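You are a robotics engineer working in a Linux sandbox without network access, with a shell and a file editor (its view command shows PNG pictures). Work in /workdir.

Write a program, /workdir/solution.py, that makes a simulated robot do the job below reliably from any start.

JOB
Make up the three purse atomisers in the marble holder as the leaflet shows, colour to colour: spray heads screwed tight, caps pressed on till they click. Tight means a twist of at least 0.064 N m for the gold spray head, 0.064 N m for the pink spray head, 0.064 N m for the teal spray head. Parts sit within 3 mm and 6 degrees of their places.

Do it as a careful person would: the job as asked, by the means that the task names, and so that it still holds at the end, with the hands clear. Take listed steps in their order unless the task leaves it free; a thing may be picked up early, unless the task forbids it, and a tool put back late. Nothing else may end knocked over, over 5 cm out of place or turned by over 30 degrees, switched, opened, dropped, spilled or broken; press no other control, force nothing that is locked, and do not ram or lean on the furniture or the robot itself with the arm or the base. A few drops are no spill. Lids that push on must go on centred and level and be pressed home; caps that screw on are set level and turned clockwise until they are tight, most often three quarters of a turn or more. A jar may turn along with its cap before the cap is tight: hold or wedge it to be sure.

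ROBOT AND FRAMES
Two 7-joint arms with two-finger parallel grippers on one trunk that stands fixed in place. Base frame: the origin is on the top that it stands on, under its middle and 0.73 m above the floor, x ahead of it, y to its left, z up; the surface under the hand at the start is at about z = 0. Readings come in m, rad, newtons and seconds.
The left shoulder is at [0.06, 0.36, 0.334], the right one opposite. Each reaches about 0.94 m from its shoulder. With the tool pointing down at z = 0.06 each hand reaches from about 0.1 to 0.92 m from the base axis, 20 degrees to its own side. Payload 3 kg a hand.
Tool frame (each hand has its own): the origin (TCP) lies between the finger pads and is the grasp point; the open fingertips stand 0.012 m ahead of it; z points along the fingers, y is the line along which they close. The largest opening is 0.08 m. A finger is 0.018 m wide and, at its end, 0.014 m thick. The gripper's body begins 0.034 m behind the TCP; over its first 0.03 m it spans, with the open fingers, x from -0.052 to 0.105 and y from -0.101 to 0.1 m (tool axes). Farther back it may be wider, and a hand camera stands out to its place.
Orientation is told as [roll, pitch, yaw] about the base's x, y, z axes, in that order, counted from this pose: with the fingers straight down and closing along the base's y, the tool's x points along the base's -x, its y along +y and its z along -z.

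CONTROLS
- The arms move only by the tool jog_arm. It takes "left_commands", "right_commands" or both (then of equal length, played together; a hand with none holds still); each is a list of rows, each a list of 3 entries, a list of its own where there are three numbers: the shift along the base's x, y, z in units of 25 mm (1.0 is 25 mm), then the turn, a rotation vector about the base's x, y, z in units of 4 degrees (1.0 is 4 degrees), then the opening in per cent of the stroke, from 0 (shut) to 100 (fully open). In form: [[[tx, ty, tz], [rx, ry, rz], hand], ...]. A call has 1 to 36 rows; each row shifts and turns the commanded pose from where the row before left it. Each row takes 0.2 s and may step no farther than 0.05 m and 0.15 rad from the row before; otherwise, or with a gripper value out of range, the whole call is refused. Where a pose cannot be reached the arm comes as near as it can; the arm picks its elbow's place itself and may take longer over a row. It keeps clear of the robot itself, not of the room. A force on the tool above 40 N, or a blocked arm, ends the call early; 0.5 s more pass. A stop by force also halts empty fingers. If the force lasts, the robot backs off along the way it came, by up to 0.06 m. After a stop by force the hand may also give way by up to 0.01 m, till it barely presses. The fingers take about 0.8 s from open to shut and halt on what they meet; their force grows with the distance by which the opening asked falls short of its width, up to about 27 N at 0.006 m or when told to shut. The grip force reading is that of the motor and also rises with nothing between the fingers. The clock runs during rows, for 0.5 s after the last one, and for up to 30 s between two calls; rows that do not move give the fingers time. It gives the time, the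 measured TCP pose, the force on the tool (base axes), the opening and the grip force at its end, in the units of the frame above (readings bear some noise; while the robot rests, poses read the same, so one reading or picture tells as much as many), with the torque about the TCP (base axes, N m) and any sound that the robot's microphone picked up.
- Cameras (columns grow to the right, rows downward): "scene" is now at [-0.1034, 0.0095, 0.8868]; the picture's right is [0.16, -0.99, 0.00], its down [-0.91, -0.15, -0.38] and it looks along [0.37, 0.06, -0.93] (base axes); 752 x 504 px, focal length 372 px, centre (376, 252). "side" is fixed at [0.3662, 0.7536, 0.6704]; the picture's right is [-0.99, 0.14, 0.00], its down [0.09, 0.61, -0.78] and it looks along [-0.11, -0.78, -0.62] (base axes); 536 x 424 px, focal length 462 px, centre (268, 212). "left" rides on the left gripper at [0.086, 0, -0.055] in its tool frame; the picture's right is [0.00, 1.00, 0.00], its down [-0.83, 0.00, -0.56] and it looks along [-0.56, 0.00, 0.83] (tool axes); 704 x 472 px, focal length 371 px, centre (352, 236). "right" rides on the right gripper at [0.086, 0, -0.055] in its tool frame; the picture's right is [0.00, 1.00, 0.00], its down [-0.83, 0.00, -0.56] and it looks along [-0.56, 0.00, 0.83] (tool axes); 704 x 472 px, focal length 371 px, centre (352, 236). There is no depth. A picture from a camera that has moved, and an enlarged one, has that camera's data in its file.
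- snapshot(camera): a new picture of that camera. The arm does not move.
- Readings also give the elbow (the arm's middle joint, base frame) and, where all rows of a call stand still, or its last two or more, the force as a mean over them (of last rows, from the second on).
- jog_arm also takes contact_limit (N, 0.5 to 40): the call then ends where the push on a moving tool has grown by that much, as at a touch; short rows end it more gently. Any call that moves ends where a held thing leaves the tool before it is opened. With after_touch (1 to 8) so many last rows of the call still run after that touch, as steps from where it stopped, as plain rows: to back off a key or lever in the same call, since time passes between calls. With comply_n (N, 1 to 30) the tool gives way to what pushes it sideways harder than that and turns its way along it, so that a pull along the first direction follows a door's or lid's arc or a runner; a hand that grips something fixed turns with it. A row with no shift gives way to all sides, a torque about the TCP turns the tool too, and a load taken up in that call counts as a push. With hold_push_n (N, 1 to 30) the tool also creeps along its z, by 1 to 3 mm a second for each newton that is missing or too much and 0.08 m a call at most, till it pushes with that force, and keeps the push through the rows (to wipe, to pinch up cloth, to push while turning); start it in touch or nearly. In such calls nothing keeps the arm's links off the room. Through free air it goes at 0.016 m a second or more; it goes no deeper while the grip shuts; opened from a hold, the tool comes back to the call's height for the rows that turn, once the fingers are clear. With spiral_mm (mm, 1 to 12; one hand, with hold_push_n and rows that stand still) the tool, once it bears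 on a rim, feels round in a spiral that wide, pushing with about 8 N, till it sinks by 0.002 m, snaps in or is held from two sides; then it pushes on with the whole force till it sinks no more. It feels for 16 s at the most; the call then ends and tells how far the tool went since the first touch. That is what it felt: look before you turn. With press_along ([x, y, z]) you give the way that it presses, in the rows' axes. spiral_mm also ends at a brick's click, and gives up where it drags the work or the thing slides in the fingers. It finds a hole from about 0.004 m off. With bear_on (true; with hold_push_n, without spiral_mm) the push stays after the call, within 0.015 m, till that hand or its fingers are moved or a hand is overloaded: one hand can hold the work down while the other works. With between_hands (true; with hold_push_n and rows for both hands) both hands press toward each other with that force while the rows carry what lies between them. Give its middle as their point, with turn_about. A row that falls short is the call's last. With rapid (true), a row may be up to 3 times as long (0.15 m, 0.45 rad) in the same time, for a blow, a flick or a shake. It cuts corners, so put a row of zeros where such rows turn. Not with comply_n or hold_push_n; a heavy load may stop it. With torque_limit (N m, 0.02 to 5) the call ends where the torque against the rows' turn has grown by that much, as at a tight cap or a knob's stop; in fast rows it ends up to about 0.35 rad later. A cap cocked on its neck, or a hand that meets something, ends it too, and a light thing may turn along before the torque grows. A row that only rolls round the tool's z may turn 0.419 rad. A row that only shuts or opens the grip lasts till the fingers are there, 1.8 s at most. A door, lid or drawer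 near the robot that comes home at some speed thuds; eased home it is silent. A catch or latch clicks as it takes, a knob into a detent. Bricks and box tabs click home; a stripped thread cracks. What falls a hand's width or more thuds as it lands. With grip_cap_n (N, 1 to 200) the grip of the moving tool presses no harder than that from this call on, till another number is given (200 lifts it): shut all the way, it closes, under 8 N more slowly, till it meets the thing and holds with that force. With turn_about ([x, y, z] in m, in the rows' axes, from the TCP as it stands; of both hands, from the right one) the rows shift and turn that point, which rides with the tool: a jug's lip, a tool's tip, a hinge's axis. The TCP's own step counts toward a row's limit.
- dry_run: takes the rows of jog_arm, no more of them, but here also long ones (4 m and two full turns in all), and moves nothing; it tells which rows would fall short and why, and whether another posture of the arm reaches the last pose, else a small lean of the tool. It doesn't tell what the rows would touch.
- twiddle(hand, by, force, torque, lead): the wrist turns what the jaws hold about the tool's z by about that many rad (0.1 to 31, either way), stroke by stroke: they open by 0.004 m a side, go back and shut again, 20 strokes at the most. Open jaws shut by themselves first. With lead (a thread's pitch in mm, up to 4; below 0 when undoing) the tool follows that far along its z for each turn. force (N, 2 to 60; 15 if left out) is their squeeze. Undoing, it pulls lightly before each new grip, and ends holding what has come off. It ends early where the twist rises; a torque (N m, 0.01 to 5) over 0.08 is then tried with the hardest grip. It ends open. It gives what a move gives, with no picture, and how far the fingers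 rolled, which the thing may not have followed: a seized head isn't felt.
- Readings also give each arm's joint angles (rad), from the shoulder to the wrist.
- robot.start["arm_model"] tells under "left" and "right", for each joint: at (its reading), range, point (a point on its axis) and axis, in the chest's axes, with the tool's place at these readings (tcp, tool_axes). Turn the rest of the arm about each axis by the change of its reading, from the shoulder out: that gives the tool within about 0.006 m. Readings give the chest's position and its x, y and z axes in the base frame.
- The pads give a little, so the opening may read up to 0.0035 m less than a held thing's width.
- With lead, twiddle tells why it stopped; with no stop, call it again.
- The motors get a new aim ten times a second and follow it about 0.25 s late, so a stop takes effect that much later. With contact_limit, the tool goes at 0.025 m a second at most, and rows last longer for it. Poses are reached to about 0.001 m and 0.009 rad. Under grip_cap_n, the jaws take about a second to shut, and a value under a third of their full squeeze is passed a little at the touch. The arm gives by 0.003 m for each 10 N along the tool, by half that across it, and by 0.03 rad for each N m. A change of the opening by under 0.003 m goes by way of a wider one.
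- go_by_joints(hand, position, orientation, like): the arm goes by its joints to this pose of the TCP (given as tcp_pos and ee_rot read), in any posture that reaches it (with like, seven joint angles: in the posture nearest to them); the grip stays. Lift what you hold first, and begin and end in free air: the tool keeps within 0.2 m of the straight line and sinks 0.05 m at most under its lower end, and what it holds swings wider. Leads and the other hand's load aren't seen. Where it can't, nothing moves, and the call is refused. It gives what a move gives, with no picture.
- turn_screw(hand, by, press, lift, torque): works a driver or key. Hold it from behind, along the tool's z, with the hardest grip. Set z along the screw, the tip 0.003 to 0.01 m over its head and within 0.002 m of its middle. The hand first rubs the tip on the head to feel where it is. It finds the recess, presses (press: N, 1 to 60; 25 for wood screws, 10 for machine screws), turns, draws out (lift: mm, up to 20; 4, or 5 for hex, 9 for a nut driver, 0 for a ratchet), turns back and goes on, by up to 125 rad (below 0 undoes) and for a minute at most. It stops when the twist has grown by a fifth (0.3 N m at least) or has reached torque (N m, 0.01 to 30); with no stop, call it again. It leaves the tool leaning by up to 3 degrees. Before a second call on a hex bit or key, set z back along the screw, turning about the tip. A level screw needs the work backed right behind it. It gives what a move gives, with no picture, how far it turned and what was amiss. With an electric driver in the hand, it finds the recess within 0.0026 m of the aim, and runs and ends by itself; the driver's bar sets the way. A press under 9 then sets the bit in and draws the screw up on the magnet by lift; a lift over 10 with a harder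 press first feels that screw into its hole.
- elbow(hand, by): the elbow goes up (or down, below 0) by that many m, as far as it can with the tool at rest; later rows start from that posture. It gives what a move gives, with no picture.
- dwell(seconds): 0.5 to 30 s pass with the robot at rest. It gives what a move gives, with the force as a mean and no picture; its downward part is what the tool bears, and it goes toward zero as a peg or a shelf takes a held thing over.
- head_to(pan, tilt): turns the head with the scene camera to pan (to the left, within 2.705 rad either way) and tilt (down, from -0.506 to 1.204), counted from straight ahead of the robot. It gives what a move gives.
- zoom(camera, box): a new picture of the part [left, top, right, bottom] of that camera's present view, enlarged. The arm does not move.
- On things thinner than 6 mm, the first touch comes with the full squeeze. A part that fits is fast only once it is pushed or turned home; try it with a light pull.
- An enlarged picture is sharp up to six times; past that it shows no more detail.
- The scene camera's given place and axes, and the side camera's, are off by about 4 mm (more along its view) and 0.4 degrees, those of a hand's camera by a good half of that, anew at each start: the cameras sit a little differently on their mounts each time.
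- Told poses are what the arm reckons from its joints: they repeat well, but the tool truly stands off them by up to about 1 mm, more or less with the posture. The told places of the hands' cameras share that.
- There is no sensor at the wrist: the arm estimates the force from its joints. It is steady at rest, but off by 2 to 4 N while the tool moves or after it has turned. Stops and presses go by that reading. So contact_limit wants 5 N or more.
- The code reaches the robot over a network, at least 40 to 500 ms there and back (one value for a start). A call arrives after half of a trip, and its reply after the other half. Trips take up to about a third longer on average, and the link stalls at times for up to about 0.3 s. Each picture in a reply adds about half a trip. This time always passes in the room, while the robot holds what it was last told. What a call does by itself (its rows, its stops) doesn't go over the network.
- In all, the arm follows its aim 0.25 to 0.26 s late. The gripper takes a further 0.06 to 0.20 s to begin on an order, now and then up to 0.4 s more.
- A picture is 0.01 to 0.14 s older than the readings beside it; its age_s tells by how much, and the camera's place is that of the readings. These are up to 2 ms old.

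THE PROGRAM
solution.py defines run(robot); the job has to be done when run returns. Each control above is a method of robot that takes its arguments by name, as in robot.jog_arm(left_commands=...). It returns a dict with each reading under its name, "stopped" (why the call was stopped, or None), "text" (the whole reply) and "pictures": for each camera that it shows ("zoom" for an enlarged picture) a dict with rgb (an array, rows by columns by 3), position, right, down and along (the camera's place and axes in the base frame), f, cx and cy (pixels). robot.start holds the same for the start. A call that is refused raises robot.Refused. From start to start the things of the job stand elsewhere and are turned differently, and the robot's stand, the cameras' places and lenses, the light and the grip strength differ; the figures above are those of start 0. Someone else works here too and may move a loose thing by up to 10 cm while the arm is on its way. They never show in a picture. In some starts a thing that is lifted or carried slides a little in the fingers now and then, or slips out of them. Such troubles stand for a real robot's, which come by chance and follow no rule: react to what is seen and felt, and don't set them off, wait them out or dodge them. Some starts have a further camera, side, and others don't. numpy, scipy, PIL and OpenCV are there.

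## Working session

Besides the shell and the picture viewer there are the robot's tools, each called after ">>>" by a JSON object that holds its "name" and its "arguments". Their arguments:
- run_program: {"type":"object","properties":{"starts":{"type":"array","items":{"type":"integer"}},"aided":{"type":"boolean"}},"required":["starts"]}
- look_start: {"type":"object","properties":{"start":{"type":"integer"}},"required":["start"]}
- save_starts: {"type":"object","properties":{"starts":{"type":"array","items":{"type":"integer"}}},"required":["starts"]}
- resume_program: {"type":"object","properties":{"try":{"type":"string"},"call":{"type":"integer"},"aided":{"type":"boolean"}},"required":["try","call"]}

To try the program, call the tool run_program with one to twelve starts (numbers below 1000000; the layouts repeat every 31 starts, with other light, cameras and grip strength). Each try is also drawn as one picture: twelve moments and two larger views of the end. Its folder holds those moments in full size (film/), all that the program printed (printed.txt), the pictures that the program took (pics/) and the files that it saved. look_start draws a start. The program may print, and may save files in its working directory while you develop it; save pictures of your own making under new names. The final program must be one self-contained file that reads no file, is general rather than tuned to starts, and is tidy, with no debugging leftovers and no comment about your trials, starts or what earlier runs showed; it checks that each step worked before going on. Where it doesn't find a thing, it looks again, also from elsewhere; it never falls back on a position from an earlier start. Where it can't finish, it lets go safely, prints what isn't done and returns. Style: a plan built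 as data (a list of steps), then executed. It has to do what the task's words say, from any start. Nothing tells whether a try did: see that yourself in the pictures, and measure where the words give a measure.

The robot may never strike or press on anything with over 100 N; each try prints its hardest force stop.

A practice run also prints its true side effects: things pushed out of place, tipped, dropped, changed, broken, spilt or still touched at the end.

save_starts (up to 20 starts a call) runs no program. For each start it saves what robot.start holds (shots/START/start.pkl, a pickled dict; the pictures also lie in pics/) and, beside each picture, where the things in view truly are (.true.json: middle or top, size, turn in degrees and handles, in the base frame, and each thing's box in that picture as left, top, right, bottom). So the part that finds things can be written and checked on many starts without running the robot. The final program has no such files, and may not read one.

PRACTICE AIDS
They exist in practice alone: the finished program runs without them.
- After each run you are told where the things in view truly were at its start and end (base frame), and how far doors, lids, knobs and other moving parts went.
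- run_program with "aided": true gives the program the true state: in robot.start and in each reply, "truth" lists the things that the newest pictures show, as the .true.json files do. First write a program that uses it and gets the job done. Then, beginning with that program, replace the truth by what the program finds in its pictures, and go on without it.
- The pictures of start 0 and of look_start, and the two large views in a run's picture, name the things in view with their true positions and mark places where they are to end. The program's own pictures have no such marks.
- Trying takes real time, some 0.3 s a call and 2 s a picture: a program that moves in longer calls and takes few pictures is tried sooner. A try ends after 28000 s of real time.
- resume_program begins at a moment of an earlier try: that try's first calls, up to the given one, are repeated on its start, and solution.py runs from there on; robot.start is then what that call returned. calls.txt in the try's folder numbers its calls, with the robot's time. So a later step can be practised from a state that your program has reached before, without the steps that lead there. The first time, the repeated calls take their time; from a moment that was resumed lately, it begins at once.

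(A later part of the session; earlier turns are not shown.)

>>> {"name": "run_program", "arguments": {"starts": [1414,1445,1457,1478,1497,1530,1541,1578,1604,1614,1646,1691], "aided": true}}

```text
start 1414: the program ran to its end; ended at 1013 s after 426 calls; force stops 0; side effects: none; picture: runs/035_start1414/film.png
truly, at the start (base frame, m): marble holder middle [0.315, -0.006, 0.015], turned -12.0 degrees; gold atomiser case middle [0.378, 0.308, 0.035], turned -147.0 degrees; perfume refill middle [0.2, 0.303, 0.046], turned -87.0 degrees; pink atomiser case middle [0.223, 0.386, 0.035], turned 19.0 degrees; perfume refill middle [0.203, 0.248, 0.046], turned -87.0 degrees; teal atomiser case middle [0.364, 0.156, 0.035], turned -40.0 degrees; perfume refill middle [0.206, 0.192, 0.046], turned -87.0 degrees; gold spray head middle [0.039, -0.155, 0.013], turned -127.0 degrees; gold atomiser cap middle [0.152, -0.125, 0.019], turned 82.0 degrees; pink spray head middle [0.145, 0.016, 0.022], turned 47.0 degrees; pink atomiser cap middle [0.141, -0.253, 0.019], turned 147.0 degrees; teal spray head middle [0.099, -0.091, 0.022], turned -70.0 degrees; teal atomiser cap middle [0.213, -0.325, 0.019], turned -101.0 degrees; purse spray leaflet middle [0.555, 0.081, 0.133], turned -90.0 degrees; cap board middle [0.26, -0.185, 0.006], turned -90.0 degrees; refill board middle [0.243, 0.25, 0.008], turned -87.0 degrees
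truly, at the end (base frame, m): marble holder middle [0.315, -0.006, 0.015], turned -12.0 degrees; gold atomiser case middle [0.256, 0.015, 0.043], turned -102.0 degrees; perfume refill middle [0.377, -0.011, 0.054], turned -37.0 degrees; pink atomiser case middle [0.317, 0.002, 0.043], turned 79.0 degrees; perfume refill middle [0.316, 0.001, 0.054], turned -50.0 degrees; teal atomiser case middle [0.378, -0.012, 0.043], turned -12.0 degrees; perfume refill middle [0.257, 0.015, 0.054], turned 170.0 degrees; gold spray head middle [0.256, 0.015, 0.09], turned -110.0 degrees; gold atomiser cap middle [0.256, 0.015, 0.099], turned -114.0 degrees; pink spray head middle [0.317, 0.002, 0.09], turned 156.0 degrees; pink atomiser cap middle [0.317, 0.002, 0.099], turned 83.0 degrees; teal spray head middle [0.378, -0.012, 0.09], turned -37.0 degrees; teal atomiser cap middle [0.378, -0.012, 0.099], turned -156.0 degrees
! moving gold head 101 to 101 lean -90
! refused left [ 0.32 -1.21  0.06  2.33  0.11  1.95  0.06] [ 0.66 -0.23  0.07  1.77 -0.03  1.64 -0.21] it found no way there; nothing moved
! barred left [ 143.07 -251.77   24.72  -35.5    -5.08 -160.11] [ 0.87  0.5   0.51  1.98  0.3   0.72 -1.76]
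All three atomisers are made up.
real 1693 cpu 57

start 1445: the program ran to its end; ended at 995 s after 432 calls; force stops 0; side effects: none; picture: runs/035_start1445/film.png
truly, at the start (base frame, m): marble holder middle [0.315, -0.006, 0.015], turned -12.0 degrees; gold atomiser case middle [0.378, 0.308, 0.035], turned -147.0 degrees; perfume refill middle [0.2, 0.303, 0.046], turned -87.0 degrees; pink atomiser case middle [0.223, 0.386, 0.035], turned 19.0 degrees; perfume refill middle [0.203, 0.248, 0.046], turned -87.0 degrees; teal atomiser case middle [0.364, 0.156, 0.035], turned -40.0 degrees; perfume refill middle [0.206, 0.192, 0.046], turned -87.0 degrees; gold spray head middle [0.039, -0.155, 0.013], turned -127.0 degrees; gold atomiser cap middle [0.152, -0.125, 0.019], turned 82.0 degrees; pink spray head middle [0.145, 0.016, 0.022], turned 47.0 degrees; pink atomiser cap middle [0.141, -0.253, 0.019], turned 147.0 degrees; teal spray head middle [0.099, -0.091, 0.022], turned -70.0 degrees; teal atomiser cap middle [0.213, -0.325, 0.019], turned -101.0 degrees; purse spray leaflet middle [0.555, 0.081, 0.133], turned -90.0 degrees; cap board middle [0.26, -0.185, 0.006], turned -90.0 degrees; refill board middle [0.243, 0.25, 0.008], turned -87.0 degrees
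truly, at the end (base frame, m): marble holder middle [0.315, -0.006, 0.015], turned -12.0 degrees; gold atomiser case middle [0.256, 0.015, 0.043], turned -12.0 degrees; perfume refill middle [0.377, -0.011, 0.054], turned -37.0 degrees; pink atomiser case middle [0.317, 0.002, 0.043], turned -11.0 degrees; perfume refill middle [0.317, 0.002, 0.054], turned 154.0 degrees; teal atomiser case middle [0.377, -0.011, 0.043], turned 167.0 degrees; perfume refill middle [0.256, 0.014, 0.054], turned -40.0 degrees; gold spray head middle [0.256, 0.015, 0.09], turned -78.0 degrees; gold atomiser cap middle [0.256, 0.015, 0.099], turned 104.0 degrees; pink spray head middle [0.317, 0.002, 0.09], turned 20.0 degrees; pink atomiser cap middle [0.317, 0.002, 0.099], turned 72.0 degrees; teal spray head middle [0.377, -0.011, 0.09], turned -39.0 degrees; teal atomiser cap middle [0.377, -0.011, 0.099], turned -144.0 degrees
! moving gold head 101 to 101 lean -90
! refused left [ 0.32 -1.22  0.06  2.34  0.11  1.94  0.06] [ 0.66 -0.23  0.05  1.79 -0.01  1.62 -0.21] it found no way there; nothing moved
All three atomisers are made up.
real 1601 cpu 53

start 1457: the program ran to its end; ended at 1013 s after 437 calls; force stops 0; side effects: none; picture: runs/035_start1457/film.png
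truly, at the start (base frame, m): marble holder middle [0.329, 0.052, 0.015], turned 131.0 degrees; gold atomiser case middle [0.154, 0.074, 0.035], turned 47.0 degrees; perfume refill middle [0.187, 0.313, 0.046], turned -90.0 degrees; pink atomiser case middle [0.274, 0.378, 0.035], turned -118.0 degrees; perfume refill middle [0.187, 0.257, 0.046], turned -90.0 degrees; teal atomiser case middle [0.397, 0.245, 0.035], turned 116.0 degrees; perfume refill middle [0.188, 0.201, 0.046], turned -90.0 degrees; gold spray head middle [0.46, -0.198, 0.012], turned 84.0 degrees; gold atomiser cap middle [0.093, -0.084, 0.019], turned 28.0 degrees; pink spray head middle [0.291, -0.337, 0.022], turned -28.0 degrees; pink atomiser cap middle [0.063, -0.201, 0.019], turned -130.0 degrees; teal spray head middle [0.126, -0.176, 0.022], turned 178.0 degrees; teal atomiser cap middle [0.411, -0.176, 0.019], turned -177.0 degrees; purse spray leaflet middle [0.556, 0.03, 0.133], turned -88.0 degrees; cap board middle [0.26, -0.185, 0.006], turned -90.0 degrees; refill board middle [0.227, 0.257, 0.008], turned -90.0 degrees
truly, at the end (base frame, m): marble holder middle [0.329, 0.052, 0.015], turned 131.0 degrees; gold atomiser case middle [0.364, 0.0, 0.043], turned 41.0 degrees; perfume refill middle [0.283, 0.094, 0.054], turned -17.0 degrees; pink atomiser case middle [0.323, 0.047, 0.043], turned -138.0 degrees; perfume refill middle [0.323, 0.048, 0.054], turned -103.0 degrees; teal atomiser case middle [0.283, 0.093, 0.043], turned -138.0 degrees; perfume refill middle [0.364, -0.001, 0.054], turned -92.0 degrees; gold spray head middle [0.364, 0.0, 0.09], turned -124.0 degrees; gold atomiser cap middle [0.364, 0.0, 0.099], turned 45.0 degrees; pink spray head middle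 [0.323, 0.047, 0.09], turned 137.0 degrees; pink atomiser cap middle [0.323, 0.047, 0.099], turned -70.0 degrees; teal spray head middle [0.283, 0.093, 0.09], turned 58.0 degrees; teal atomiser cap middle [0.283, 0.093, 0.099], turned -48.0 degrees
! stuck case gold 20.1
! stuck case gold 19.1
! stuck case gold 20.8
! moving gold head 101 to 101 lean 90
All three atomisers are made up.
real 1595 cpu 53

start 1478: the program ran to its end; ended at 981 s after 402 calls; force stops 0; side effects: none; picture: runs/035_start1478/film.png
truly, at the start (base frame, m): marble holder middle [0.312, -0.005, 0.015], turned -88.0 degrees; gold atomiser case middle [0.186, 0.246, 0.035], turned 81.0 degrees; perfume refill middle [0.284, 0.292, 0.046], turned -91.0 degrees; pink atomiser case middle [0.174, -0.077, 0.035], turned -74.0 degrees; perfume refill middle [0.283, 0.236, 0.046], turned -91.0 degrees; teal atomiser case middle [0.447, 0.203, 0.035], turned -97.0 degrees; perfume refill middle [0.282, 0.18, 0.046], turned -91.0 degrees; gold spray head middle [0.114, -0.174, 0.013], turned 40.0 degrees; gold atomiser cap middle [0.452, -0.051, 0.019], turned -22.0 degrees; pink spray head middle [0.08, 0.073, 0.022], turned 9.0 degrees; pink atomiser cap middle [0.412, -0.113, 0.019], turned -172.0 degrees; teal spray head middle [0.141, -0.144, 0.022], turned 101.0 degrees; teal atomiser cap middle [0.153, -0.239, 0.019], turned 151.0 degrees; purse spray leaflet middle [0.612, -0.019, 0.133], turned -92.0 degrees; refill board middle [0.323, 0.236, 0.008], turned -91.0 degrees; cap board middle [0.31, -0.235, 0.006], turned -90.0 degrees
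truly, at the end (base frame, m): marble holder middle [0.312, -0.005, 0.015], turned -88.0 degrees; gold atomiser case middle [0.319, 0.058, 0.043], turned 2.0 degrees; perfume refill middle [0.321, -0.067, 0.054], turned -162.0 degrees; pink atomiser case middle [0.321, -0.005, 0.043], turned 3.0 degrees; perfume refill middle [0.321, -0.004, 0.054], turned -102.0 degrees; teal atomiser case middle [0.322, -0.067, 0.043], turned -178.0 degrees; perfume refill middle [0.319, 0.057, 0.054], turned -88.0 degrees; gold spray head middle [0.319, 0.058, 0.09], turned -119.0 degrees; gold atomiser cap middle [0.319, 0.058, 0.099], turned 21.0 degrees; pink spray head middle [0.321, -0.005, 0.09], turned 104.0 degrees; pink atomiser cap middle [0.321, -0.005, 0.099], turned -81.0 degrees; teal spray head middle [0.322, -0.067, 0.09], turned -36.0 degrees; teal atomiser cap middle [0.322, -0.067, 0.099], turned 49.0 degrees
! moving gold head 101 to 101 lean 125
All three atomisers are made up.
real 1596 cpu 51

start 1497: the program ran to its end; ended at 2417 s after 967 calls; force stops 0; side effects: pa board r was pushed out of place; picture: runs/035_start1497/film.png
truly, at the start (base frame, m): marble holder middle [0.364, -0.013, 0.015], turned -94.0 degrees; gold atomiser case middle [0.132, 0.001, 0.035], turned -52.0 degrees; perfume refill middle [0.243, 0.262, 0.046], turned -84.0 degrees; pink atomiser case middle [0.183, -0.107, 0.035], turned 79.0 degrees; perfume refill middle [0.248, 0.206, 0.046], turned -84.0 degrees; teal atomiser case middle [0.148, 0.234, 0.035], turned 179.0 degrees; perfume refill middle [0.253, 0.15, 0.046], turned -84.0 degrees; gold spray head middle [0.305, -0.414, 0.022], turned -59.0 degrees; gold atomiser cap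 middle [0.368, -0.349, 0.019], turned 20.0 degrees; pink spray head middle [0.247, 0.035, 0.022], turned 47.0 degrees; pink atomiser cap middle [0.274, -0.106, 0.019], turned -41.0 degrees; teal spray head middle [0.226, -0.384, 0.022], turned 52.0 degrees; teal atomiser cap middle [0.515, -0.225, 0.015], turned -149.0 degrees; purse spray leaflet middle [0.56, 0.035, 0.133], turned -88.0 degrees; refill board middle [0.288, 0.21, 0.008], turned -84.0 degrees
truly, at the end (base frame, m): marble holder middle [0.364, -0.013, 0.015], turned -94.0 degrees; gold atomiser case middle [0.376, 0.048, 0.043], turned -93.0 degrees; perfume refill middle [0.368, -0.076, 0.054], turned -177.0 degrees; pink atomiser case middle [0.372, -0.014, 0.043], turned 87.0 degrees; perfume refill middle [0.373, -0.013, 0.054], turned -101.0 degrees; teal atomiser case middle [0.368, -0.075, 0.043], turned 177.0 degrees; perfume refill middle [0.375, 0.048, 0.054], turned -89.0 degrees; gold spray head middle [0.376, 0.048, 0.09], turned 99.0 degrees; gold atomiser cap middle [0.376, 0.048, 0.099], turned -70.0 degrees; pink spray head middle [0.372, -0.014, 0.09], turned -92.0 degrees; pink atomiser cap middle [0.372, -0.014, 0.099], turned -44.0 degrees; teal spray head middle [0.368, -0.075, 0.09], turned 169.0 degrees; teal atomiser cap middle [0.368, -0.075, 0.099], turned 95.0 degrees
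se teal 20.3
! stuck case teal 21.5
! stuck case teal 22.0
! stuck case teal 22.1
! stuck case teal 20.9
! 461 fit the case of the teal atomiser the case does not go home
! slid case [-1.26  7.84 -2.63  5.79  0.92 -0.22]
! stuck case teal 20.9
! stuck case teal 21.2
! stuck case teal 20.6
! stuck case teal 20.2
! stuck case teal 21.6
! stuck case teal 19.9
! 520 fit the case of the teal atomiser the case does not go home
! 531 fit the case of the teal atomiser the part has slipped out of the fingers
! moving teal case 90 to 90 lean -90
! moving teal case 90 to 0 lean 70
! 844 fit the cap of the pink atomiser no grip is found on the cap
! 853 fit the cap of the pink atomiser no grip is found on the cap
! look at [ 0.28 -0.07  0.02] True
! moving pink cap 0 to 0 lean 40
! look at [ 0.38 -0.22  0.02] True
! moving teal cap 90 to 90 lean 69
All three atomisers are made up.
real 3927 cpu 894

start 1530: the program ran to its end; ended at 1059 s after 476 calls; force stops 0; side effects: none; picture: runs/035_start1530/film.png
truly, at the start (base frame, m): marble holder middle [0.162, 0.051, 0.015], turned -109.0 degrees; gold atomiser case middle [0.398, 0.395, 0.035], turned 56.0 degrees; perfume refill middle [0.296, 0.324, 0.046], turned -88.0 degrees; pink atomiser case middle [0.424, 0.072, 0.035], turned -147.0 degrees; perfume refill middle [0.297, 0.268, 0.046], turned -88.0 degrees; teal atomiser case middle [0.284, 0.421, 0.035], turned 176.0 degrees; perfume refill middle [0.299, 0.212, 0.046], turned -88.0 degrees; gold spray head middle [0.372, -0.039, 0.022], turned 162.0 degrees; gold atomiser cap middle [0.358, 0.037, 0.019], turned 88.0 degrees; pink spray head middle [0.178, -0.25, 0.022], turned -99.0 degrees; pink atomiser cap middle [0.183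, -0.168, 0.019], turned 11.0 degrees; teal spray head middle [0.381, -0.306, 0.022], turned 93.0 degrees; teal atomiser cap middle [0.444, -0.207, 0.015], turned -83.0 degrees; purse spray leaflet middle [0.596, 0.004, 0.133], turned -97.0 degrees; refill board middle [0.337, 0.27, 0.008], turned -88.0 degrees; cap board middle [0.318, -0.178, 0.006], turned -86.0 degrees
truly, at the end (base frame, m): marble holder middle [0.162, 0.051, 0.015], turned -109.0 degrees; gold atomiser case middle [0.19, 0.107, 0.043], turned -107.0 degrees; perfume refill middle [0.151, -0.01, 0.054], turned 121.0 degrees; pink atomiser case middle [0.17, 0.049, 0.043], turned 72.0 degrees; perfume refill middle [0.17, 0.049, 0.054], turned 26.0 degrees; teal atomiser case middle [0.15, -0.01, 0.043], turned -108.0 degrees; perfume refill middle [0.19, 0.108, 0.054], turned -104.0 degrees; gold spray head middle [0.19, 0.107, 0.09], turned 173.0 degrees; gold atomiser cap middle [0.19, 0.107, 0.099], turned -4.0 degrees; pink spray head middle [0.17, 0.049, 0.09], turned 108.0 degrees; pink atomiser cap middle [0.17, 0.049, 0.099], turned 34.0 degrees; teal spray head middle [0.15, -0.01, 0.09], turned 178.0 degrees; teal atomiser cap middle [0.15, -0.01, 0.099], turned -4.0 degrees
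! barred left [ 189.54  107.39   58.03   -0.09   -0.06 -108.49] [ 1.98 -0.92 -1.17  2.99 -1.07  0.98 -0.08]
! barred left [189.56 107.42  58.03   0.15   0.24 161.51] [ 1.98 -0.93 -1.17  2.99 -1.08  0.99 -1.65]
! barred left [189.59 107.4   58.03   0.07   0.2   71.51] [ 1.98 -0.92 -1.17  2.99 -1.07  0.99 -3.23]
! 50 fit the case of the gold atomiser the case cannot be fitted as it is held
! 58 fit the case of the gold atomiser the case cannot be fitted as it is held
! look at [ 0.28 -0.02  0.03] True
! 367 fit the cap of the gold atomiser the part has slipped out of the fingers
! moving teal cap 90 to 90 lean -90
All three atomisers are made up.
real 1848 cpu 85

start 1541: the program ran to its end; ended at 1193 s after 495 calls; force stops 0; side effects: none; picture: runs/035_start1541/film.png
truly, at the start (base frame, m): marble holder middle [0.27, 0.04, 0.015], turned -90.0 degrees; gold atomiser case middle [0.23, 0.386, 0.035], turned 135.0 degrees; perfume refill middle [0.22, 0.32, 0.046], turned -90.0 degrees; pink atomiser case middle [0.183, -0.073, 0.035], turned 57.0 degrees; perfume refill middle [0.22, 0.264, 0.046], turned -90.0 degrees; teal atomiser case middle [0.163, 0.255, 0.026], turned 0.0 degrees; perfume refill middle [0.22, 0.208, 0.046], turned -90.0 degrees; gold spray head middle [0.383, -0.28, 0.022], turned -170.0 degrees; gold atomiser cap middle [0.359, -0.039, 0.019], turned -132.0 degrees; pink spray head middle [0.114, 0.056, 0.022], turned -143.0 degrees; pink atomiser cap middle [0.186, 0.02, 0.019], turned -8.0 degrees; teal spray head middle [0.262, -0.341, 0.022], turned 75.0 degrees; teal atomiser cap middle [0.125, -0.078, 0.019], turned -1.0 degrees; purse spray leaflet middle [0.504, 0.017, 0.133], turned -89.0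 degrees; refill board middle [0.26, 0.264, 0.008], turned -90.0 degrees; cap board middle [0.26, -0.185, 0.006], turned -90.0 degrees
truly, at the end (base frame, m): marble holder middle [0.27, 0.04, 0.015], turned -90.0 degrees; gold atomiser case middle [0.278, 0.102, 0.043], turned -179.0 degrees; perfume refill middle [0.278, 0.101, 0.054], turned -116.0 degrees; pink atomiser case middle [0.278, 0.04, 0.043], turned -180.0 degrees; perfume refill middle [0.277, -0.023, 0.054], turned -150.0 degrees; teal atomiser case middle [0.278, -0.022, 0.043], turned 91.0 degrees; perfume refill middle [0.279, 0.04, 0.054], turned -152.0 degrees; gold spray head middle [0.278, 0.102, 0.09], turned 86.0 degrees; gold atomiser cap middle [0.278, 0.102, 0.099], turned 167.0 degrees; pink spray head middle [0.278, 0.04, 0.09], turned 25.0 degrees; pink atomiser cap middle [0.278, 0.04, 0.099], turned 92.0 degrees; teal spray head middle [0.278, -0.022, 0.09], turned 108.0 degrees; teal atomiser cap middle [0.278, -0.022, 0.099], turned 179.0 degrees
! moving None refill 0 to 0 lean 0
! refused right [ 0.98 -1.58 -0.54  2.35 -0.5   0.09 -0.76] [ 0.96 -0.39 -0.19  1.79 -0.26  0.61 -1.42] it found no way there; nothing moved
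! moving None refill 0 to 0 lean 0
! moving None refill 0 to 0 lean 0
! 352 fit the head of the teal atomiser the fingers did not close on the head
! strayed left 0.4940161471940125 [ 0.88 -1.45  0.12  1.81 -0.75  0.83 -0.27] [-1.16 -0.96 -0.54  1.76  1.8   1.69 -1.4 ]
All three atomisers are made up.
real 1914 cpu 113

start 1578: the program ran to its end; ended at 985 s after 384 calls; force stops 0; side effects: none; picture: runs/035_start1578/film.png
truly, at the start (base frame, m): marble holder middle [0.213, 0.058, 0.015], turned -41.0 degrees; gold atomiser case middle [0.376, 0.323, 0.035], turned 168.0 degrees; perfume refill middle [0.212, 0.338, 0.046], turned -89.0 degrees; pink atomiser case middle [0.352, 0.021, 0.035], turned 127.0 degrees; perfume refill middle [0.213, 0.282, 0.046], turned -89.0 degrees; teal atomiser case middle [0.392, 0.14, 0.035], turned -77.0 degrees; perfume refill middle [0.213, 0.226, 0.046], turned -89.0 degrees; gold spray head middle [0.387, -0.055, 0.022], turned -153.0 degrees; gold atomiser cap middle [0.065, -0.216, 0.019], turned 57.0 degrees; pink spray head middle [0.368, -0.197, 0.022], turned -140.0 degrees; pink atomiser cap middle [0.206, -0.292, 0.019], turned 108.0 degrees; teal spray head middle [0.4, -0.133, 0.022], turned 122.0 degrees; teal atomiser cap middle [0.412, -0.31, 0.019], turned -120.0 degrees; purse spray leaflet middle [0.548, -0.044, 0.133], turned -90.0 degrees; cap board middle [0.234, -0.141, 0.006], turned -91.0 degrees
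truly, at the end (base frame, m): marble holder middle [0.213, 0.058, 0.015], turned -41.0 degrees; gold atomiser case middle [0.171, 0.104, 0.043], turned 50.0 degrees; perfume refill middle [0.266, 0.023, 0.054], turned -80.0 degrees; pink atomiser case middle [0.218, 0.064, 0.043], turned -131.0 degrees; perfume refill middle [0.219, 0.063, 0.054], turned -145.0 degrees; teal atomiser case middle [0.266, 0.024, 0.043], turned 50.0 degrees; perfume refill middle [0.17, 0.104, 0.054], turned -82.0 degrees; gold spray head middle [0.171, 0.104, 0.09], turned 153.0 degrees; gold atomiser cap middle [0.171, 0.104, 0.099], turned -66.0 degrees; pink spray head middle [0.218, 0.064, 0.09], turned 34.0 degrees; pink atomiser cap middle [0.218, 0.064, 0.099], turned 56.0 degrees; teal spray head middle [0.266, 0.024, 0.09], turned -73.0 degrees; teal atomiser cap middle [0.266, 0.024, 0.099], turned 51.0 degrees
All three atomisers are made up.
real 1538 cpu 35

start 1604: the program ran to its end; ended at 906 s after 398 calls; force stops 0; side effects: none; picture: runs/035_start1604/film.png
truly, at the start (base frame, m): marble holder middle [0.313, -0.008, 0.015], turned -89.0 degrees; gold atomiser case middle [0.426, 0.109, 0.035], turned -103.0 degrees; perfume refill middle [0.283, 0.306, 0.046], turned -85.0 degrees; pink atomiser case middle [0.287, -0.152, 0.047], turned -45.0 degrees; perfume refill middle [0.289, 0.251, 0.046], turned -85.0 degrees; teal atomiser case middle [0.198, 0.246, 0.035], turned 67.0 degrees; perfume refill middle [0.294, 0.195, 0.046], turned -85.0 degrees; gold spray head middle [0.388, -0.352, 0.022], turned -159.0 degrees; gold atomiser cap middle [0.416, -0.055, 0.019], turned 104.0 degrees; pink spray head middle [0.188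, -0.047, 0.022], turned -24.0 degrees; pink atomiser cap middle [0.279, -0.376, 0.019], turned -132.0 degrees; teal spray head middle [0.119, -0.043, 0.022], turned -27.0 degrees; teal atomiser cap middle [0.125, -0.144, 0.019], turned 25.0 degrees; purse spray leaflet middle [0.598, 0.061, 0.133], turned -87.0 degrees; cap board middle [0.31, -0.235, 0.006], turned -90.0 degrees; refill board middle [0.328, 0.254, 0.008], turned -85.0 degrees
truly, at the end (base frame, m): marble holder middle [0.313, -0.008, 0.015], turned -89.0 degrees; gold atomiser case middle [0.321, 0.054, 0.043], turned 1.0 degrees; perfume refill middle [0.323, -0.069, 0.054], turned -94.0 degrees; pink atomiser case middle [0.322, -0.008, 0.043], turned 1.0 degrees; perfume refill middle [0.322, -0.009, 0.054], turned -111.0 degrees; teal atomiser case middle [0.322, -0.07, 0.043], turned 2.0 degrees; perfume refill middle [0.32, 0.055, 0.054], turned -85.0 degrees; gold spray head middle [0.321, 0.054, 0.09], turned 23.0 degrees; gold atomiser cap middle [0.321, 0.054, 0.099], turned -1.0 degrees; pink spray head middle [0.322, -0.008, 0.09], turned 157.0 degrees; pink atomiser cap middle [0.322, -0.008, 0.099], turned 60.0 degrees; teal spray head middle [0.322, -0.07, 0.09], turned 172.0 degrees; teal atomiser cap middle [0.322, -0.07, 0.099], turned 146.0 degrees
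! stuck case pink 19.0
All three atomisers are made up.
real 1433 cpu 39

start 1614: the program ran to its end; ended at 1035 s after 425 calls; force stops 0; side effects: none; picture: runs/035_start1614/film.png
truly, at the start (base frame, m): marble holder middle [0.363, -0.018, 0.015], turned -1.0 degrees; gold atomiser case middle [0.179, 0.305, 0.035], turned 81.0 degrees; perfume refill middle [0.243, 0.31, 0.046], turned -82.0 degrees; pink atomiser case middle [0.183, 0.194, 0.035], turned -128.0 degrees; perfume refill middle [0.251, 0.254, 0.046], turned -82.0 degrees; teal atomiser case middle [0.439, 0.217, 0.035], turned 112.0 degrees; perfume refill middle [0.258, 0.199, 0.046], turned -82.0 degrees; gold spray head middle [0.204, -0.122, 0.022], turned -4.0 degrees; gold atomiser cap middle [0.198, -0.056, 0.019], turned 173.0 degrees; pink spray head middle [0.303, -0.371, 0.022], turned 110.0 degrees; pink atomiser cap middle [0.445, -0.269, 0.019], turned 85.0 degrees; teal spray head middle [0.374, -0.117, 0.022], turned 115.0 degrees; teal atomiser cap middle [0.431, -0.138, 0.019], turned -150.0 degrees; purse spray leaflet middle [0.606, -0.015, 0.133], turned -92.0 degrees; cap board middle [0.31, -0.235, 0.006], turned -90.0 degrees; refill board middle [0.29, 0.259, 0.008], turned -82.0 degrees
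truly, at the end (base frame, m): marble holder middle [0.363, -0.018, 0.015], turned -2.0 degrees; gold atomiser case middle [0.302, -0.009, 0.043], turned 178.0 degrees; perfume refill middle [0.301, -0.009, 0.054], turned -135.0 degrees; pink atomiser case middle [0.364, -0.01, 0.043], turned 180.0 degrees; perfume refill middle [0.425, -0.011, 0.054], turned -11.0 degrees; teal atomiser case middle [0.425, -0.011, 0.043], turned 179.0 degrees; perfume refill middle [0.365, -0.009, 0.054], turned 28.0 degrees; gold spray head middle [0.302, -0.009, 0.09], turned 86.0 degrees; gold atomiser cap middle [0.302, -0.009, 0.099], turned 144.0 degrees; pink spray head middle [0.364, -0.01, 0.09], turned -109.0 degrees; pink atomiser cap middle [0.364, -0.01, 0.099], turned -34.0 degrees; teal spray head middle [0.425, -0.011, 0.09], turned 40.0 degrees; teal atomiser cap middle [0.425, -0.011, 0.099], turned -173.0 degrees
! moving None refill 0 to 0 lean 0
! moving gold case 0 to 0 lean -30
All three atomisers are made up.
real 1614 cpu 70

start 1646: the program ran to its end; ended at 909 s after 374 calls; force stops 0; side effects: none; picture: runs/035_start1646/film.png
truly, at the start (base frame, m): marble holder middle [0.256, 0.037, 0.015], turned -92.0 degrees; gold atomiser case middle [0.137, 0.228, 0.035], turned -178.0 degrees; perfume refill middle [0.231, 0.329, 0.046], turned -90.0 degrees; pink atomiser case middle [0.398, -0.069, 0.035], turned 73.0 degrees; perfume refill middle [0.231, 0.273, 0.046], turned -90.0 degrees; teal atomiser case middle [0.377, 0.149, 0.035], turned 62.0 degrees; perfume refill middle [0.232, 0.217, 0.046], turned -90.0 degrees; gold spray head middle [0.148, 0.012, 0.022], turned 60.0 degrees; gold atomiser cap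 middle [0.341, 0.067, 0.019], turned -75.0 degrees; pink spray head middle [0.125, -0.24, 0.022], turned 174.0 degrees; pink atomiser cap middle [0.258, -0.329, 0.019], turned 74.0 degrees; teal spray head middle [0.401, -0.128, 0.022], turned 106.0 degrees; teal atomiser cap middle [0.133, -0.099, 0.019], turned 87.0 degrees; purse spray leaflet middle [0.549, -0.054, 0.133], turned -94.0 degrees; refill board middle [0.271, 0.273, 0.008], turned -90.0 degrees; cap board middle [0.26, -0.185, 0.006], turned -90.0 degrees
truly, at the end (base frame, m): marble holder middle [0.256, 0.037, 0.015], turned -92.0 degrees; gold atomiser case middle [0.266, 0.099, 0.043], turned -91.0 degrees; perfume refill middle [0.262, -0.024, 0.054], turned -177.0 degrees; pink atomiser case middle [0.264, 0.037, 0.043], turned 178.0 degrees; perfume refill middle [0.263, 0.037, 0.054], turned -89.0 degrees; teal atomiser case middle [0.261, -0.025, 0.043], turned -1.0 degrees; perfume refill middle [0.265, 0.1, 0.054], turned 32.0 degrees; gold spray head middle [0.266, 0.099, 0.09], turned -90.0 degrees; gold atomiser cap middle [0.266, 0.099, 0.099], turned -29.0 degrees; pink spray head middle [0.264, 0.037, 0.09], turned -98.0 degrees; pink atomiser cap middle [0.264, 0.037, 0.099], turned 145.0 degrees; teal spray head middle [0.261, -0.025, 0.09], turned -122.0 degrees; teal atomiser cap middle [0.261, -0.025, 0.099], turned -168.0 degrees
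All three atomisers are made up.
real 1422 cpu 39

start 1691: the program ran to its end; ended at 869 s after 376 calls; force stops 0; side effects: none; picture: runs/035_start1691/film.png
truly, at the start (base frame, m): marble holder middle [0.243, -0.002, 0.015], turned 133.0 degrees; gold atomiser case middle [0.427, 0.121, 0.035], turned -16.0 degrees; perfume refill middle [0.265, 0.28, 0.046], turned -94.0 degrees; pink atomiser case middle [0.431, 0.262, 0.035], turned 130.0 degrees; perfume refill middle [0.26, 0.225, 0.046], turned -94.0 degrees; teal atomiser case middle [0.174, 0.255, 0.035], turned -101.0 degrees; perfume refill middle [0.256, 0.169, 0.046], turned -94.0 degrees; gold spray head middle [0.4, -0.101, 0.022], turned 57.0 degrees; gold atomiser cap middle [0.282, -0.352, 0.019], turned -119.0 degrees; pink spray head middle [0.329, -0.414, 0.022], turned -171.0 degrees; pink atomiser cap middle [0.39, 0.049, 0.019], turned -124.0 degrees; teal spray head middle [0.465, -0.077, 0.022], turned 162.0 degrees; teal atomiser cap middle [0.462, -0.268, 0.019], turned 176.0 degrees; cap board middle [0.31, -0.235, 0.006], turned -90.0 degrees; purse spray leaflet middle [0.623, -0.027, 0.133], turned -89.0 degrees
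truly, at the end (base frame, m): marble holder middle [0.243, -0.002, 0.015], turned 133.0 degrees; gold atomiser case middle [0.279, -0.053, 0.043], turned -46.0 degrees; perfume refill middle [0.194, 0.037, 0.054], turned -65.0 degrees; pink atomiser case middle [0.237, -0.008, 0.043], turned -135.0 degrees; perfume refill middle [0.237, -0.007, 0.054], turned -79.0 degrees; teal atomiser case middle [0.194, 0.038, 0.043], turned -136.0 degrees; perfume refill middle [0.279, -0.052, 0.054], turned -66.0 degrees; gold spray head middle [0.279, -0.053, 0.09], turned -152.0 degrees; gold atomiser cap middle [0.279, -0.053, 0.099], turned 147.0 degrees; pink spray head middle [0.237, -0.008, 0.09], turned -150.0 degrees; pink atomiser cap middle [0.237, -0.008, 0.099], turned -33.0 degrees; teal spray head middle [0.194, 0.038, 0.09], turned 179.0 degrees; teal atomiser cap middle [0.194, 0.038, 0.099], turned -18.0 degrees
! slid head [-0.02  0.17 -4.04  0.22 -0.15  0.03]
All three atomisers are made up.
real 1390 cpu 37
```

```bash
cd /workdir; grep -n "^!\|^==" runs/035_start1497/log.txt | cut -c1-150 | grep -v stuck | head -70; grep -c stuck runs/035_start1497/log.txt
```

```text
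1:== look over the table 0
30:== fit the case of the gold atomiser 38
50:== fit the case of the pink atomiser 58
56:! 71 fit the case of the pink atomiser the part has slipped out of the fingers
73:== fit the case of the pink atomiser 80
74:! moving pink case 89 to 90 lean -90
79:! 89 fit the case of the pink atomiser the fingers did not close on the case
96:== fit the case of the pink atomiser 100
97:! look at [ 0.23 -0.22  0.03] True
99:! dragging case [ 227. -211.   53.   -0.   -0.  -92.] [-56. 122.   0.]
119:! look at [ 0.21 -0.19  0.03] True
121:! dragging case [ 213. -186.   53.   -0.   -0.  -93.] [-24. 121.   0.]
142:! look at [ 0.21 -0.18  0.03] True
144:! dragging case [ 209. -177.   53.   -0.   -0.  -92.] [-26. 121.   0.]
164:! look at [ 0.21 -0.17  0.03] True
166:! dragging case [ 207. -169.   53.   -0.   -0.  -93.] [-24. 121.   0.]
187:! look at [ 0.21 -0.17  0.03] True
189:! dragging case [ 206. -165.   53.    0.   -0.   87.] [  5. 120.   0.]
210:! look at [ 0.21 -0.17  0.03] True
212:! dragging case [ 207. -161.   52.   -0.   -0.  -94.] [-21. 122.   0.]
233:! look at [ 0.21 -0.16  0.03] True
235:! dragging case [ 205. -157.   53.    0.   -0.   85.] [-20. 122.   0.]
256:! 234 fit the case of the pink atomiser the case does not come to lie so that it can be fitted
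273:== fit the case of the pink atomiser 241
274:! dragging case [ 204. -143.   52.   -0.   -0.  -97.] [-15. 123.   0.]
295:! dragging case [ 201. -132.   52.    0.   -0.  169.] [-37. 129.   0.]
316:! dragging case [ 197. -118.   53.   -0.   -0. -112.] [-11. 134.   0.]
337:! dragging case [ 200. -109.   53.   -0.   -0. -108.] [-21. 133.   0.]
358:! dragging case [ 194. -122.   54.    0.   -0.  162.] [-21. 133.   0.]
379:! dragging case [ 202. -114.   52.   -0.   -0. -121.] [ -6. 108.   0.]
399:! dragging case [ 201. -100.   52.   -0.   -0. -123.] [49. 76.  0.]
419:! 353 fit the case of the pink atomiser the case does not come to lie so that it can be fitted
436:== fit the case of the pink atomiser 360
437:! look at [ 0.23 -0.05  0.02] True
441:! 368 fit the case of the pink atomiser the case lies otherwise than it seemed
458:== fit the case of the pink atomiser 377
479:== fit the case of the teal atomiser 403
554:! 461 fit the case of the teal atomiser the case does not go home
569:== fit the case of the teal atomiser 470
572:! slid case [-1.26  7.84 -2.63  5.79  0.92 -0.22]
646:! 520 fit the case of the teal atomiser the case does not go home
663:! 531 fit the case of the teal atomiser the part has slipped out of the fingers
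679:== fit the case of the teal atomiser 539
680:! moving teal case 90 to 90 lean -90
702:! moving teal case 90 to 0 lean 70
743:== fit the refill of the gold atomiser 615
764:== fit the refill of the pink atomiser 643
785:== fit the refill of the teal atomiser 665
806:== fit the head of the gold atomiser 685
826:== screw the gold head tight 717
840:== fit the head of the pink atomiser 734
860:== screw the pink head tight 758
874:== fit the head of the teal atomiser 774
894:== screw the teal head tight 799
908:== fit the cap of the gold atomiser 817
929:== press the gold cap till it clicks 844
930:== fit the cap of the pink atomiser 844
931:! 844 fit the cap of the pink atomiser no grip is found on the cap
938:== fit the cap of the pink atomiser 853
939:! 853 fit the cap of the pink atomiser no grip is found on the cap
946:== fit the cap of the pink atomiser 859
947:! look at [ 0.28 -0.07  0.02] True
950:! moving pink cap 0 to 0 lean 40
963:! look at [ 0.38 -0.22  0.02] True
987:== press the pink cap till it clicks 913
988:== fit the cap of the teal atomiser 913
989:! moving teal cap 90 to 90 lean 69
1021:== press the teal cap till it clicks 962
1022:== clear the hands 962
12
```

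View /workdir/runs/035_start1497/film.png

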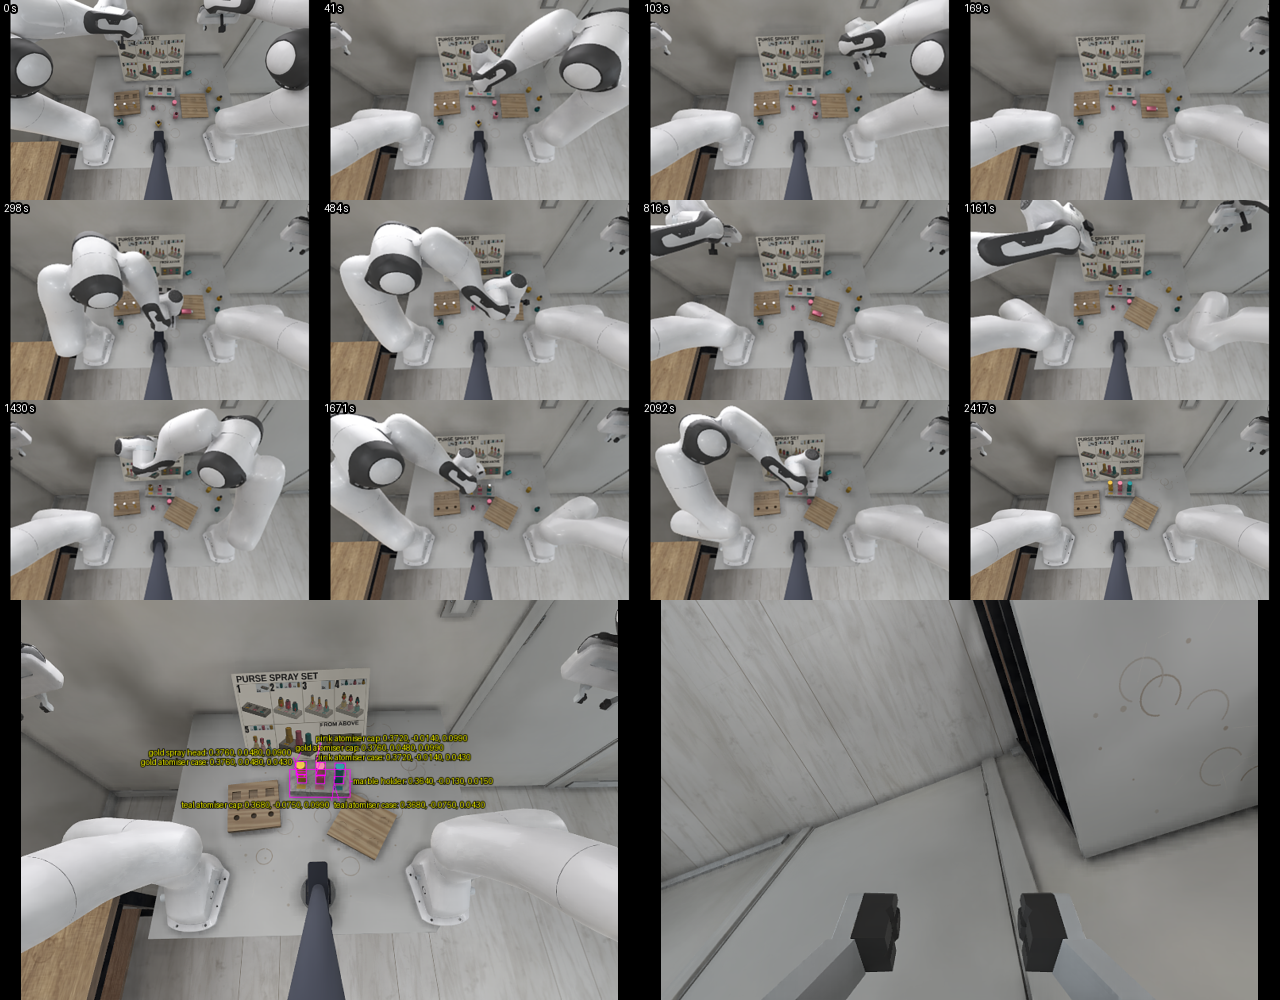

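```bash
cd /workdir; L=runs/035_start1497/log.txt; sed -n 50,122p $L | grep -v "^cap way\|head at\|cap at\|refill at\|teal case\|holder" | cut -c1-330; echo ......; sed -n 479,515p $L | cut -c1-190; ls runs/035_start1497 | grep "jpg" | head -16
```

```text
== fit the case of the pink atomiser 58
take left [ -0.   0.  50.   0.  -0. 180.] 0.76
   pink case at [ 182.9 -106.8   35.1] tilt 0.0 | err [-0.1  0.2  0.1] true tilt 0 dyaw -0.3
    #69 t117.8 jog_arm l {'contact_limit': 8} p[ 183.2 -106.6   49.8] F[1.2, 0.3, -1.3] M[-0.09, 0.16, -0.19] o38.4 g0.1 
    #70 t119.0 jog_arm l {'grip_cap_n': 200} p[ 183.3 -106.5   49.8] F[1.0, -0.1, -1.9] M[-0.06, 0.05, -0.27] o27.6 g41.3 
    #71 t121.9 jog_arm l {} p[ 182.8 -107.1  165.3] F[-0.7, 0.6, -2.5] M[-0.07, -0.04, -0.21] o0.0 g28.6 ['stopped in row 9 (left hand): the held thing left the tool; the commanded pose is now the measured one']
! 71 fit the case of the pink atomiser the part has slipped out of the fingers
  0.83 pink case at [ 192.8 -165.8   24.3] tilt 89.0 | err [ 0.8 -0.8 -1.7] true tilt 90 dyaw 38.4
== fit the case of the pink atomiser 80
! moving pink case 89 to 90 lean -90
take left [ -3.  -0.  12.   0. -90.   0.] 0.82
   pink case at [ 191.4 -164.5   27.2] tilt 92.2 | err [-0.6  0.5  1.2] true tilt 90 dyaw 36.1
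    #88 t159.1 jog_arm l {'contact_limit': 8} p[ 182.  -144.    30.4] F[0.6, 0.8, -1.2] M[-0.17, 0.12, 0.12] o38.0 g0.0 
    #89 t160.6 jog_arm l {'grip_cap_n': 200} p[ 182.  -144.    30.4] F[0.3, 0.9, -0.8] M[-0.19, 0.05, 0.1] o0.0 g32.7 
! 89 fit the case of the pink atomiser the fingers did not close on the case
  0.87 pink case at [ 227.8 -215.8   25.4] tilt 90.5 | err [-0.2 -0.8 -0.6] true tilt 90 dyaw -13.6
== fit the case of the pink atomiser 100
! look at [ 0.23 -0.22  0.03] True
  0.74 pink case at [ 226.8 -215.2   26.1] tilt 91.7 | err [-1.2 -0.2  0.1] true tilt 90 dyaw -13.2
! dragging case [ 227. -211.   53.   -0.   -0.  -92.] [-56. 122.   0.]
    #108 t222.2 jog_arm l {'contact_limit': 8} p[ 226.8 -211.    60.3] F[-1.4, 1.7, 0.6] M[-0.03, 0.01, 0.04] o0.0 g32.4 
    #109 t225.3 jog_arm l {'contact_limit': 6} p[ 227.2 -211.4   52.2] F[2.2, -1.1, 0.0] M[-0.01, 0.2, -0.07] o0.0 g32.9 ["stopped in row 12 (left hand): the force on the tool changed by as much as was asked; the commanded pose now lies on the row's line, as far along as the tool got"]
    #110 t229.8 jog_arm l {'hold_push_n': 5, 'press_along': [0, 0, -1], 'contact_limit': 14} p[ 203.7 -161.7   51.7] F[-0.1, -1.4, 0.3] M[0.25, -0.23, 0.04] o0.0 g32.5 ["stopped in row 20 (left hand): the force on the tool changed by as much as was asked; the commanded pose now lies on the row's line, as far along as the tool go
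  0.78 pink case at [ 213.9 -190.    25.7] tilt 89.2 | err [-0.1  0.  -0.3] true tilt 90 dyaw -1.7
! look at [ 0.21 -0.19  0.03] True
  0.77 pink case at [ 212.8 -190.    25.7] tilt 91.8 | err [-1.2 -0.  -0.3] true tilt 90 dyaw -0.6
! dragging case [ 213. -186.   53.   -0.   -0.  -93.] [-24. 121.   0.]
    #127 t287.3 jog_arm l {'contact_limit': 8} p[ 213.3 -185.4   60.9] F[1.3, -1.5, 0.3] M[0.19, 0.06, 0.14] o0.0 g32.8 
......
== fit the case of the teal atomiser 403
take right [ 0.   -0.52 74.38  7.85 -7.85 89.75] 0.83
   teal case at [147.5 234.1  34.8] tilt 0.0 | err [-0.5  0.1 -0.2] true tilt 0 dyaw -0.4
    #414 t1175.2 jog_arm r {'contact_limit': 8} p[147.5 233.5  74.6] F[0.8, -1.0, 0.6] M[-0.01, 0.06, 0.22] o38.4 g0.1 
    #415 t1176.7 jog_arm r {'grip_cap_n': 200} p[147.5 233.7  74.8] F[0.1, -0.6, 0.3] M[-0.12, -0.04, -0.05] o23.0 g41.8 
    #419 t1185.0 jog_arm r {'contact_limit': 8} p[367.5 -75.7 123.4] F[0.2, 0.4, -1.5] M[-0.03, 0.02, 0.0] o22.6 g42.3 
held 0.75 0 0 0 [-1.23  0.38 -0.64 -0.31  0.73 -0.63]
base [np.float64(0.987988283187788)]
   teal case at [366.8 -74.8  82.8] tilt 0.9 | err [-1.2  1.2 -0.2] true tilt 0 dyaw 5.9
   None holder at [363.4 -12.9  15. ] tilt 0.0 | err [-0.6  0.1  0. ] true tilt 0 dyaw 0.4
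change 13.79 miss [-0.19 -0.17 -0.2   0.   -0.01  0.14]
held 0.82 4 0 0 [-0.11  0.08 -0.02  0.02  0.18 -0.4 ]
base [np.float64(0.9814166180675848)]
   teal case at [367.8 -75.   69.3] tilt 0.2 | err [-1.2  1.  -0.7] true tilt 1 dyaw 5.9
   None holder at [363.3 -12.8  14.9] tilt 0.0 | err [-0.7  0.2 -0.1] true tilt 0 dyaw 0.4
change 0.45 miss [-0.09 -0.34 -0.01 -0.19 -0.03  0.09]
    #424 t1190.2 jog_arm r {'contact_limit': 7} p[368.  -76.8 105. ] F[-0.4, 0.0, -2.0] M[-0.15, -0.24, -0.04] o22.6 g42.0 ["stopped in row 4 (right hand): the force on the tool changed by a
    #425 t1191.4 jog_arm r {'contact_limit': 7} p[368.  -76.8 105. ] F[0.0, -1.0, 0.5] M[0.22, 0.07, 0.0] o22.6 g41.7 ["stopped in row 3 (right hand): the force on the tool changed by as muc
short 21.4
! stuck case teal 21.4
held 0.83 0 0 0 [ 0.1   0.13 -0.01  0.11 -0.01 -0.3 ]
base [np.float64(0.9885404162485681)]
   teal case at [367.4 -74.2  68.5] tilt 0.3 | err [-1.6  0.8 -0.5] true tilt 1 dyaw 6.1
   None holder at [363.2 -12.7  14.9] tilt 0.0 | err [-0.8  0.3 -0.1] true tilt 0 dyaw 0.4
change 0.98 miss [-0.25 -0.27 -1.01 -0.21  0.36 -0.1 ]
    #431 t1198.5 jog_arm r {'contact_limit': 7} p[367.9 -76.2 104.9] F[0.2, 0.3, 1.5] M[-0.12, 0.0, 0.01] o22.6 g42.3 ["stopped in row 4 (right hand): the force on the tool changed by as muc
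    #432 t1199.7 jog_arm r {'contact_limit': 7} p[367.9 -76.3 104.9] F[-1.3, -0.7, 0.6] M[0.09, -0.12, 0.02] o22.6 g41.9 ["stopped in row 3 (right hand): the force on the tool changed by as 
short 20.3
! stuck case teal 20.3
held 0.83 0 0 0 [ 0.1   0.11  0.01  0.08 -0.06 -0.29]
base [np.float64(0.9882315078105236)]
   teal case at [367.4 -75.1  70.2] tilt 0.3 | err [-1.6  0.9 -0.8] true tilt 1 dyaw 5.3
   None holder at [363.1 -12.6  15. ] tilt 0.0 | err [-0.9  0.4  0. ] true tilt 0 dyaw 0.4
change 1.27 miss [-0.01  0.06  0.27  0.28 -0.1   0.02]
    #436 t1204.2 jog_arm r {'contact_limit': 7} p[366.7 -76.7 104.9] F[-0.1, -1.8, -0.1] M[0.11, -0.01, 0.04] o22.6 g41.7 ["stopped in row 4 (right hand): the force on the tool changed by as
    #437 t1205.3 jog_arm r {'contact_limit': 7} p[366.7 -76.6 104.9] F[0.4, 1.8, 0.4] M[-0.14, 0.02, 0.01] o22.6 g42.1 ["stopped in row 3 (right hand): the force on the tool changed by as mu
short 21.5
v038_001_over.jpg
v042_002_take.jpg
v050_003_align.jpg
v052_004_align.jpg
v058_005_seat.jpg
v067_006_take.jpg
v080_007_over.jpg
v086_008_take.jpg
v100_009_over.jpg
v104_010_search.jpg
v119_011_over.jpg
v123_012_search.jpg
v138_013_over.jpg
v142_014_search.jpg
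v157_015_over.jpg
v162_016_search.jpg
```

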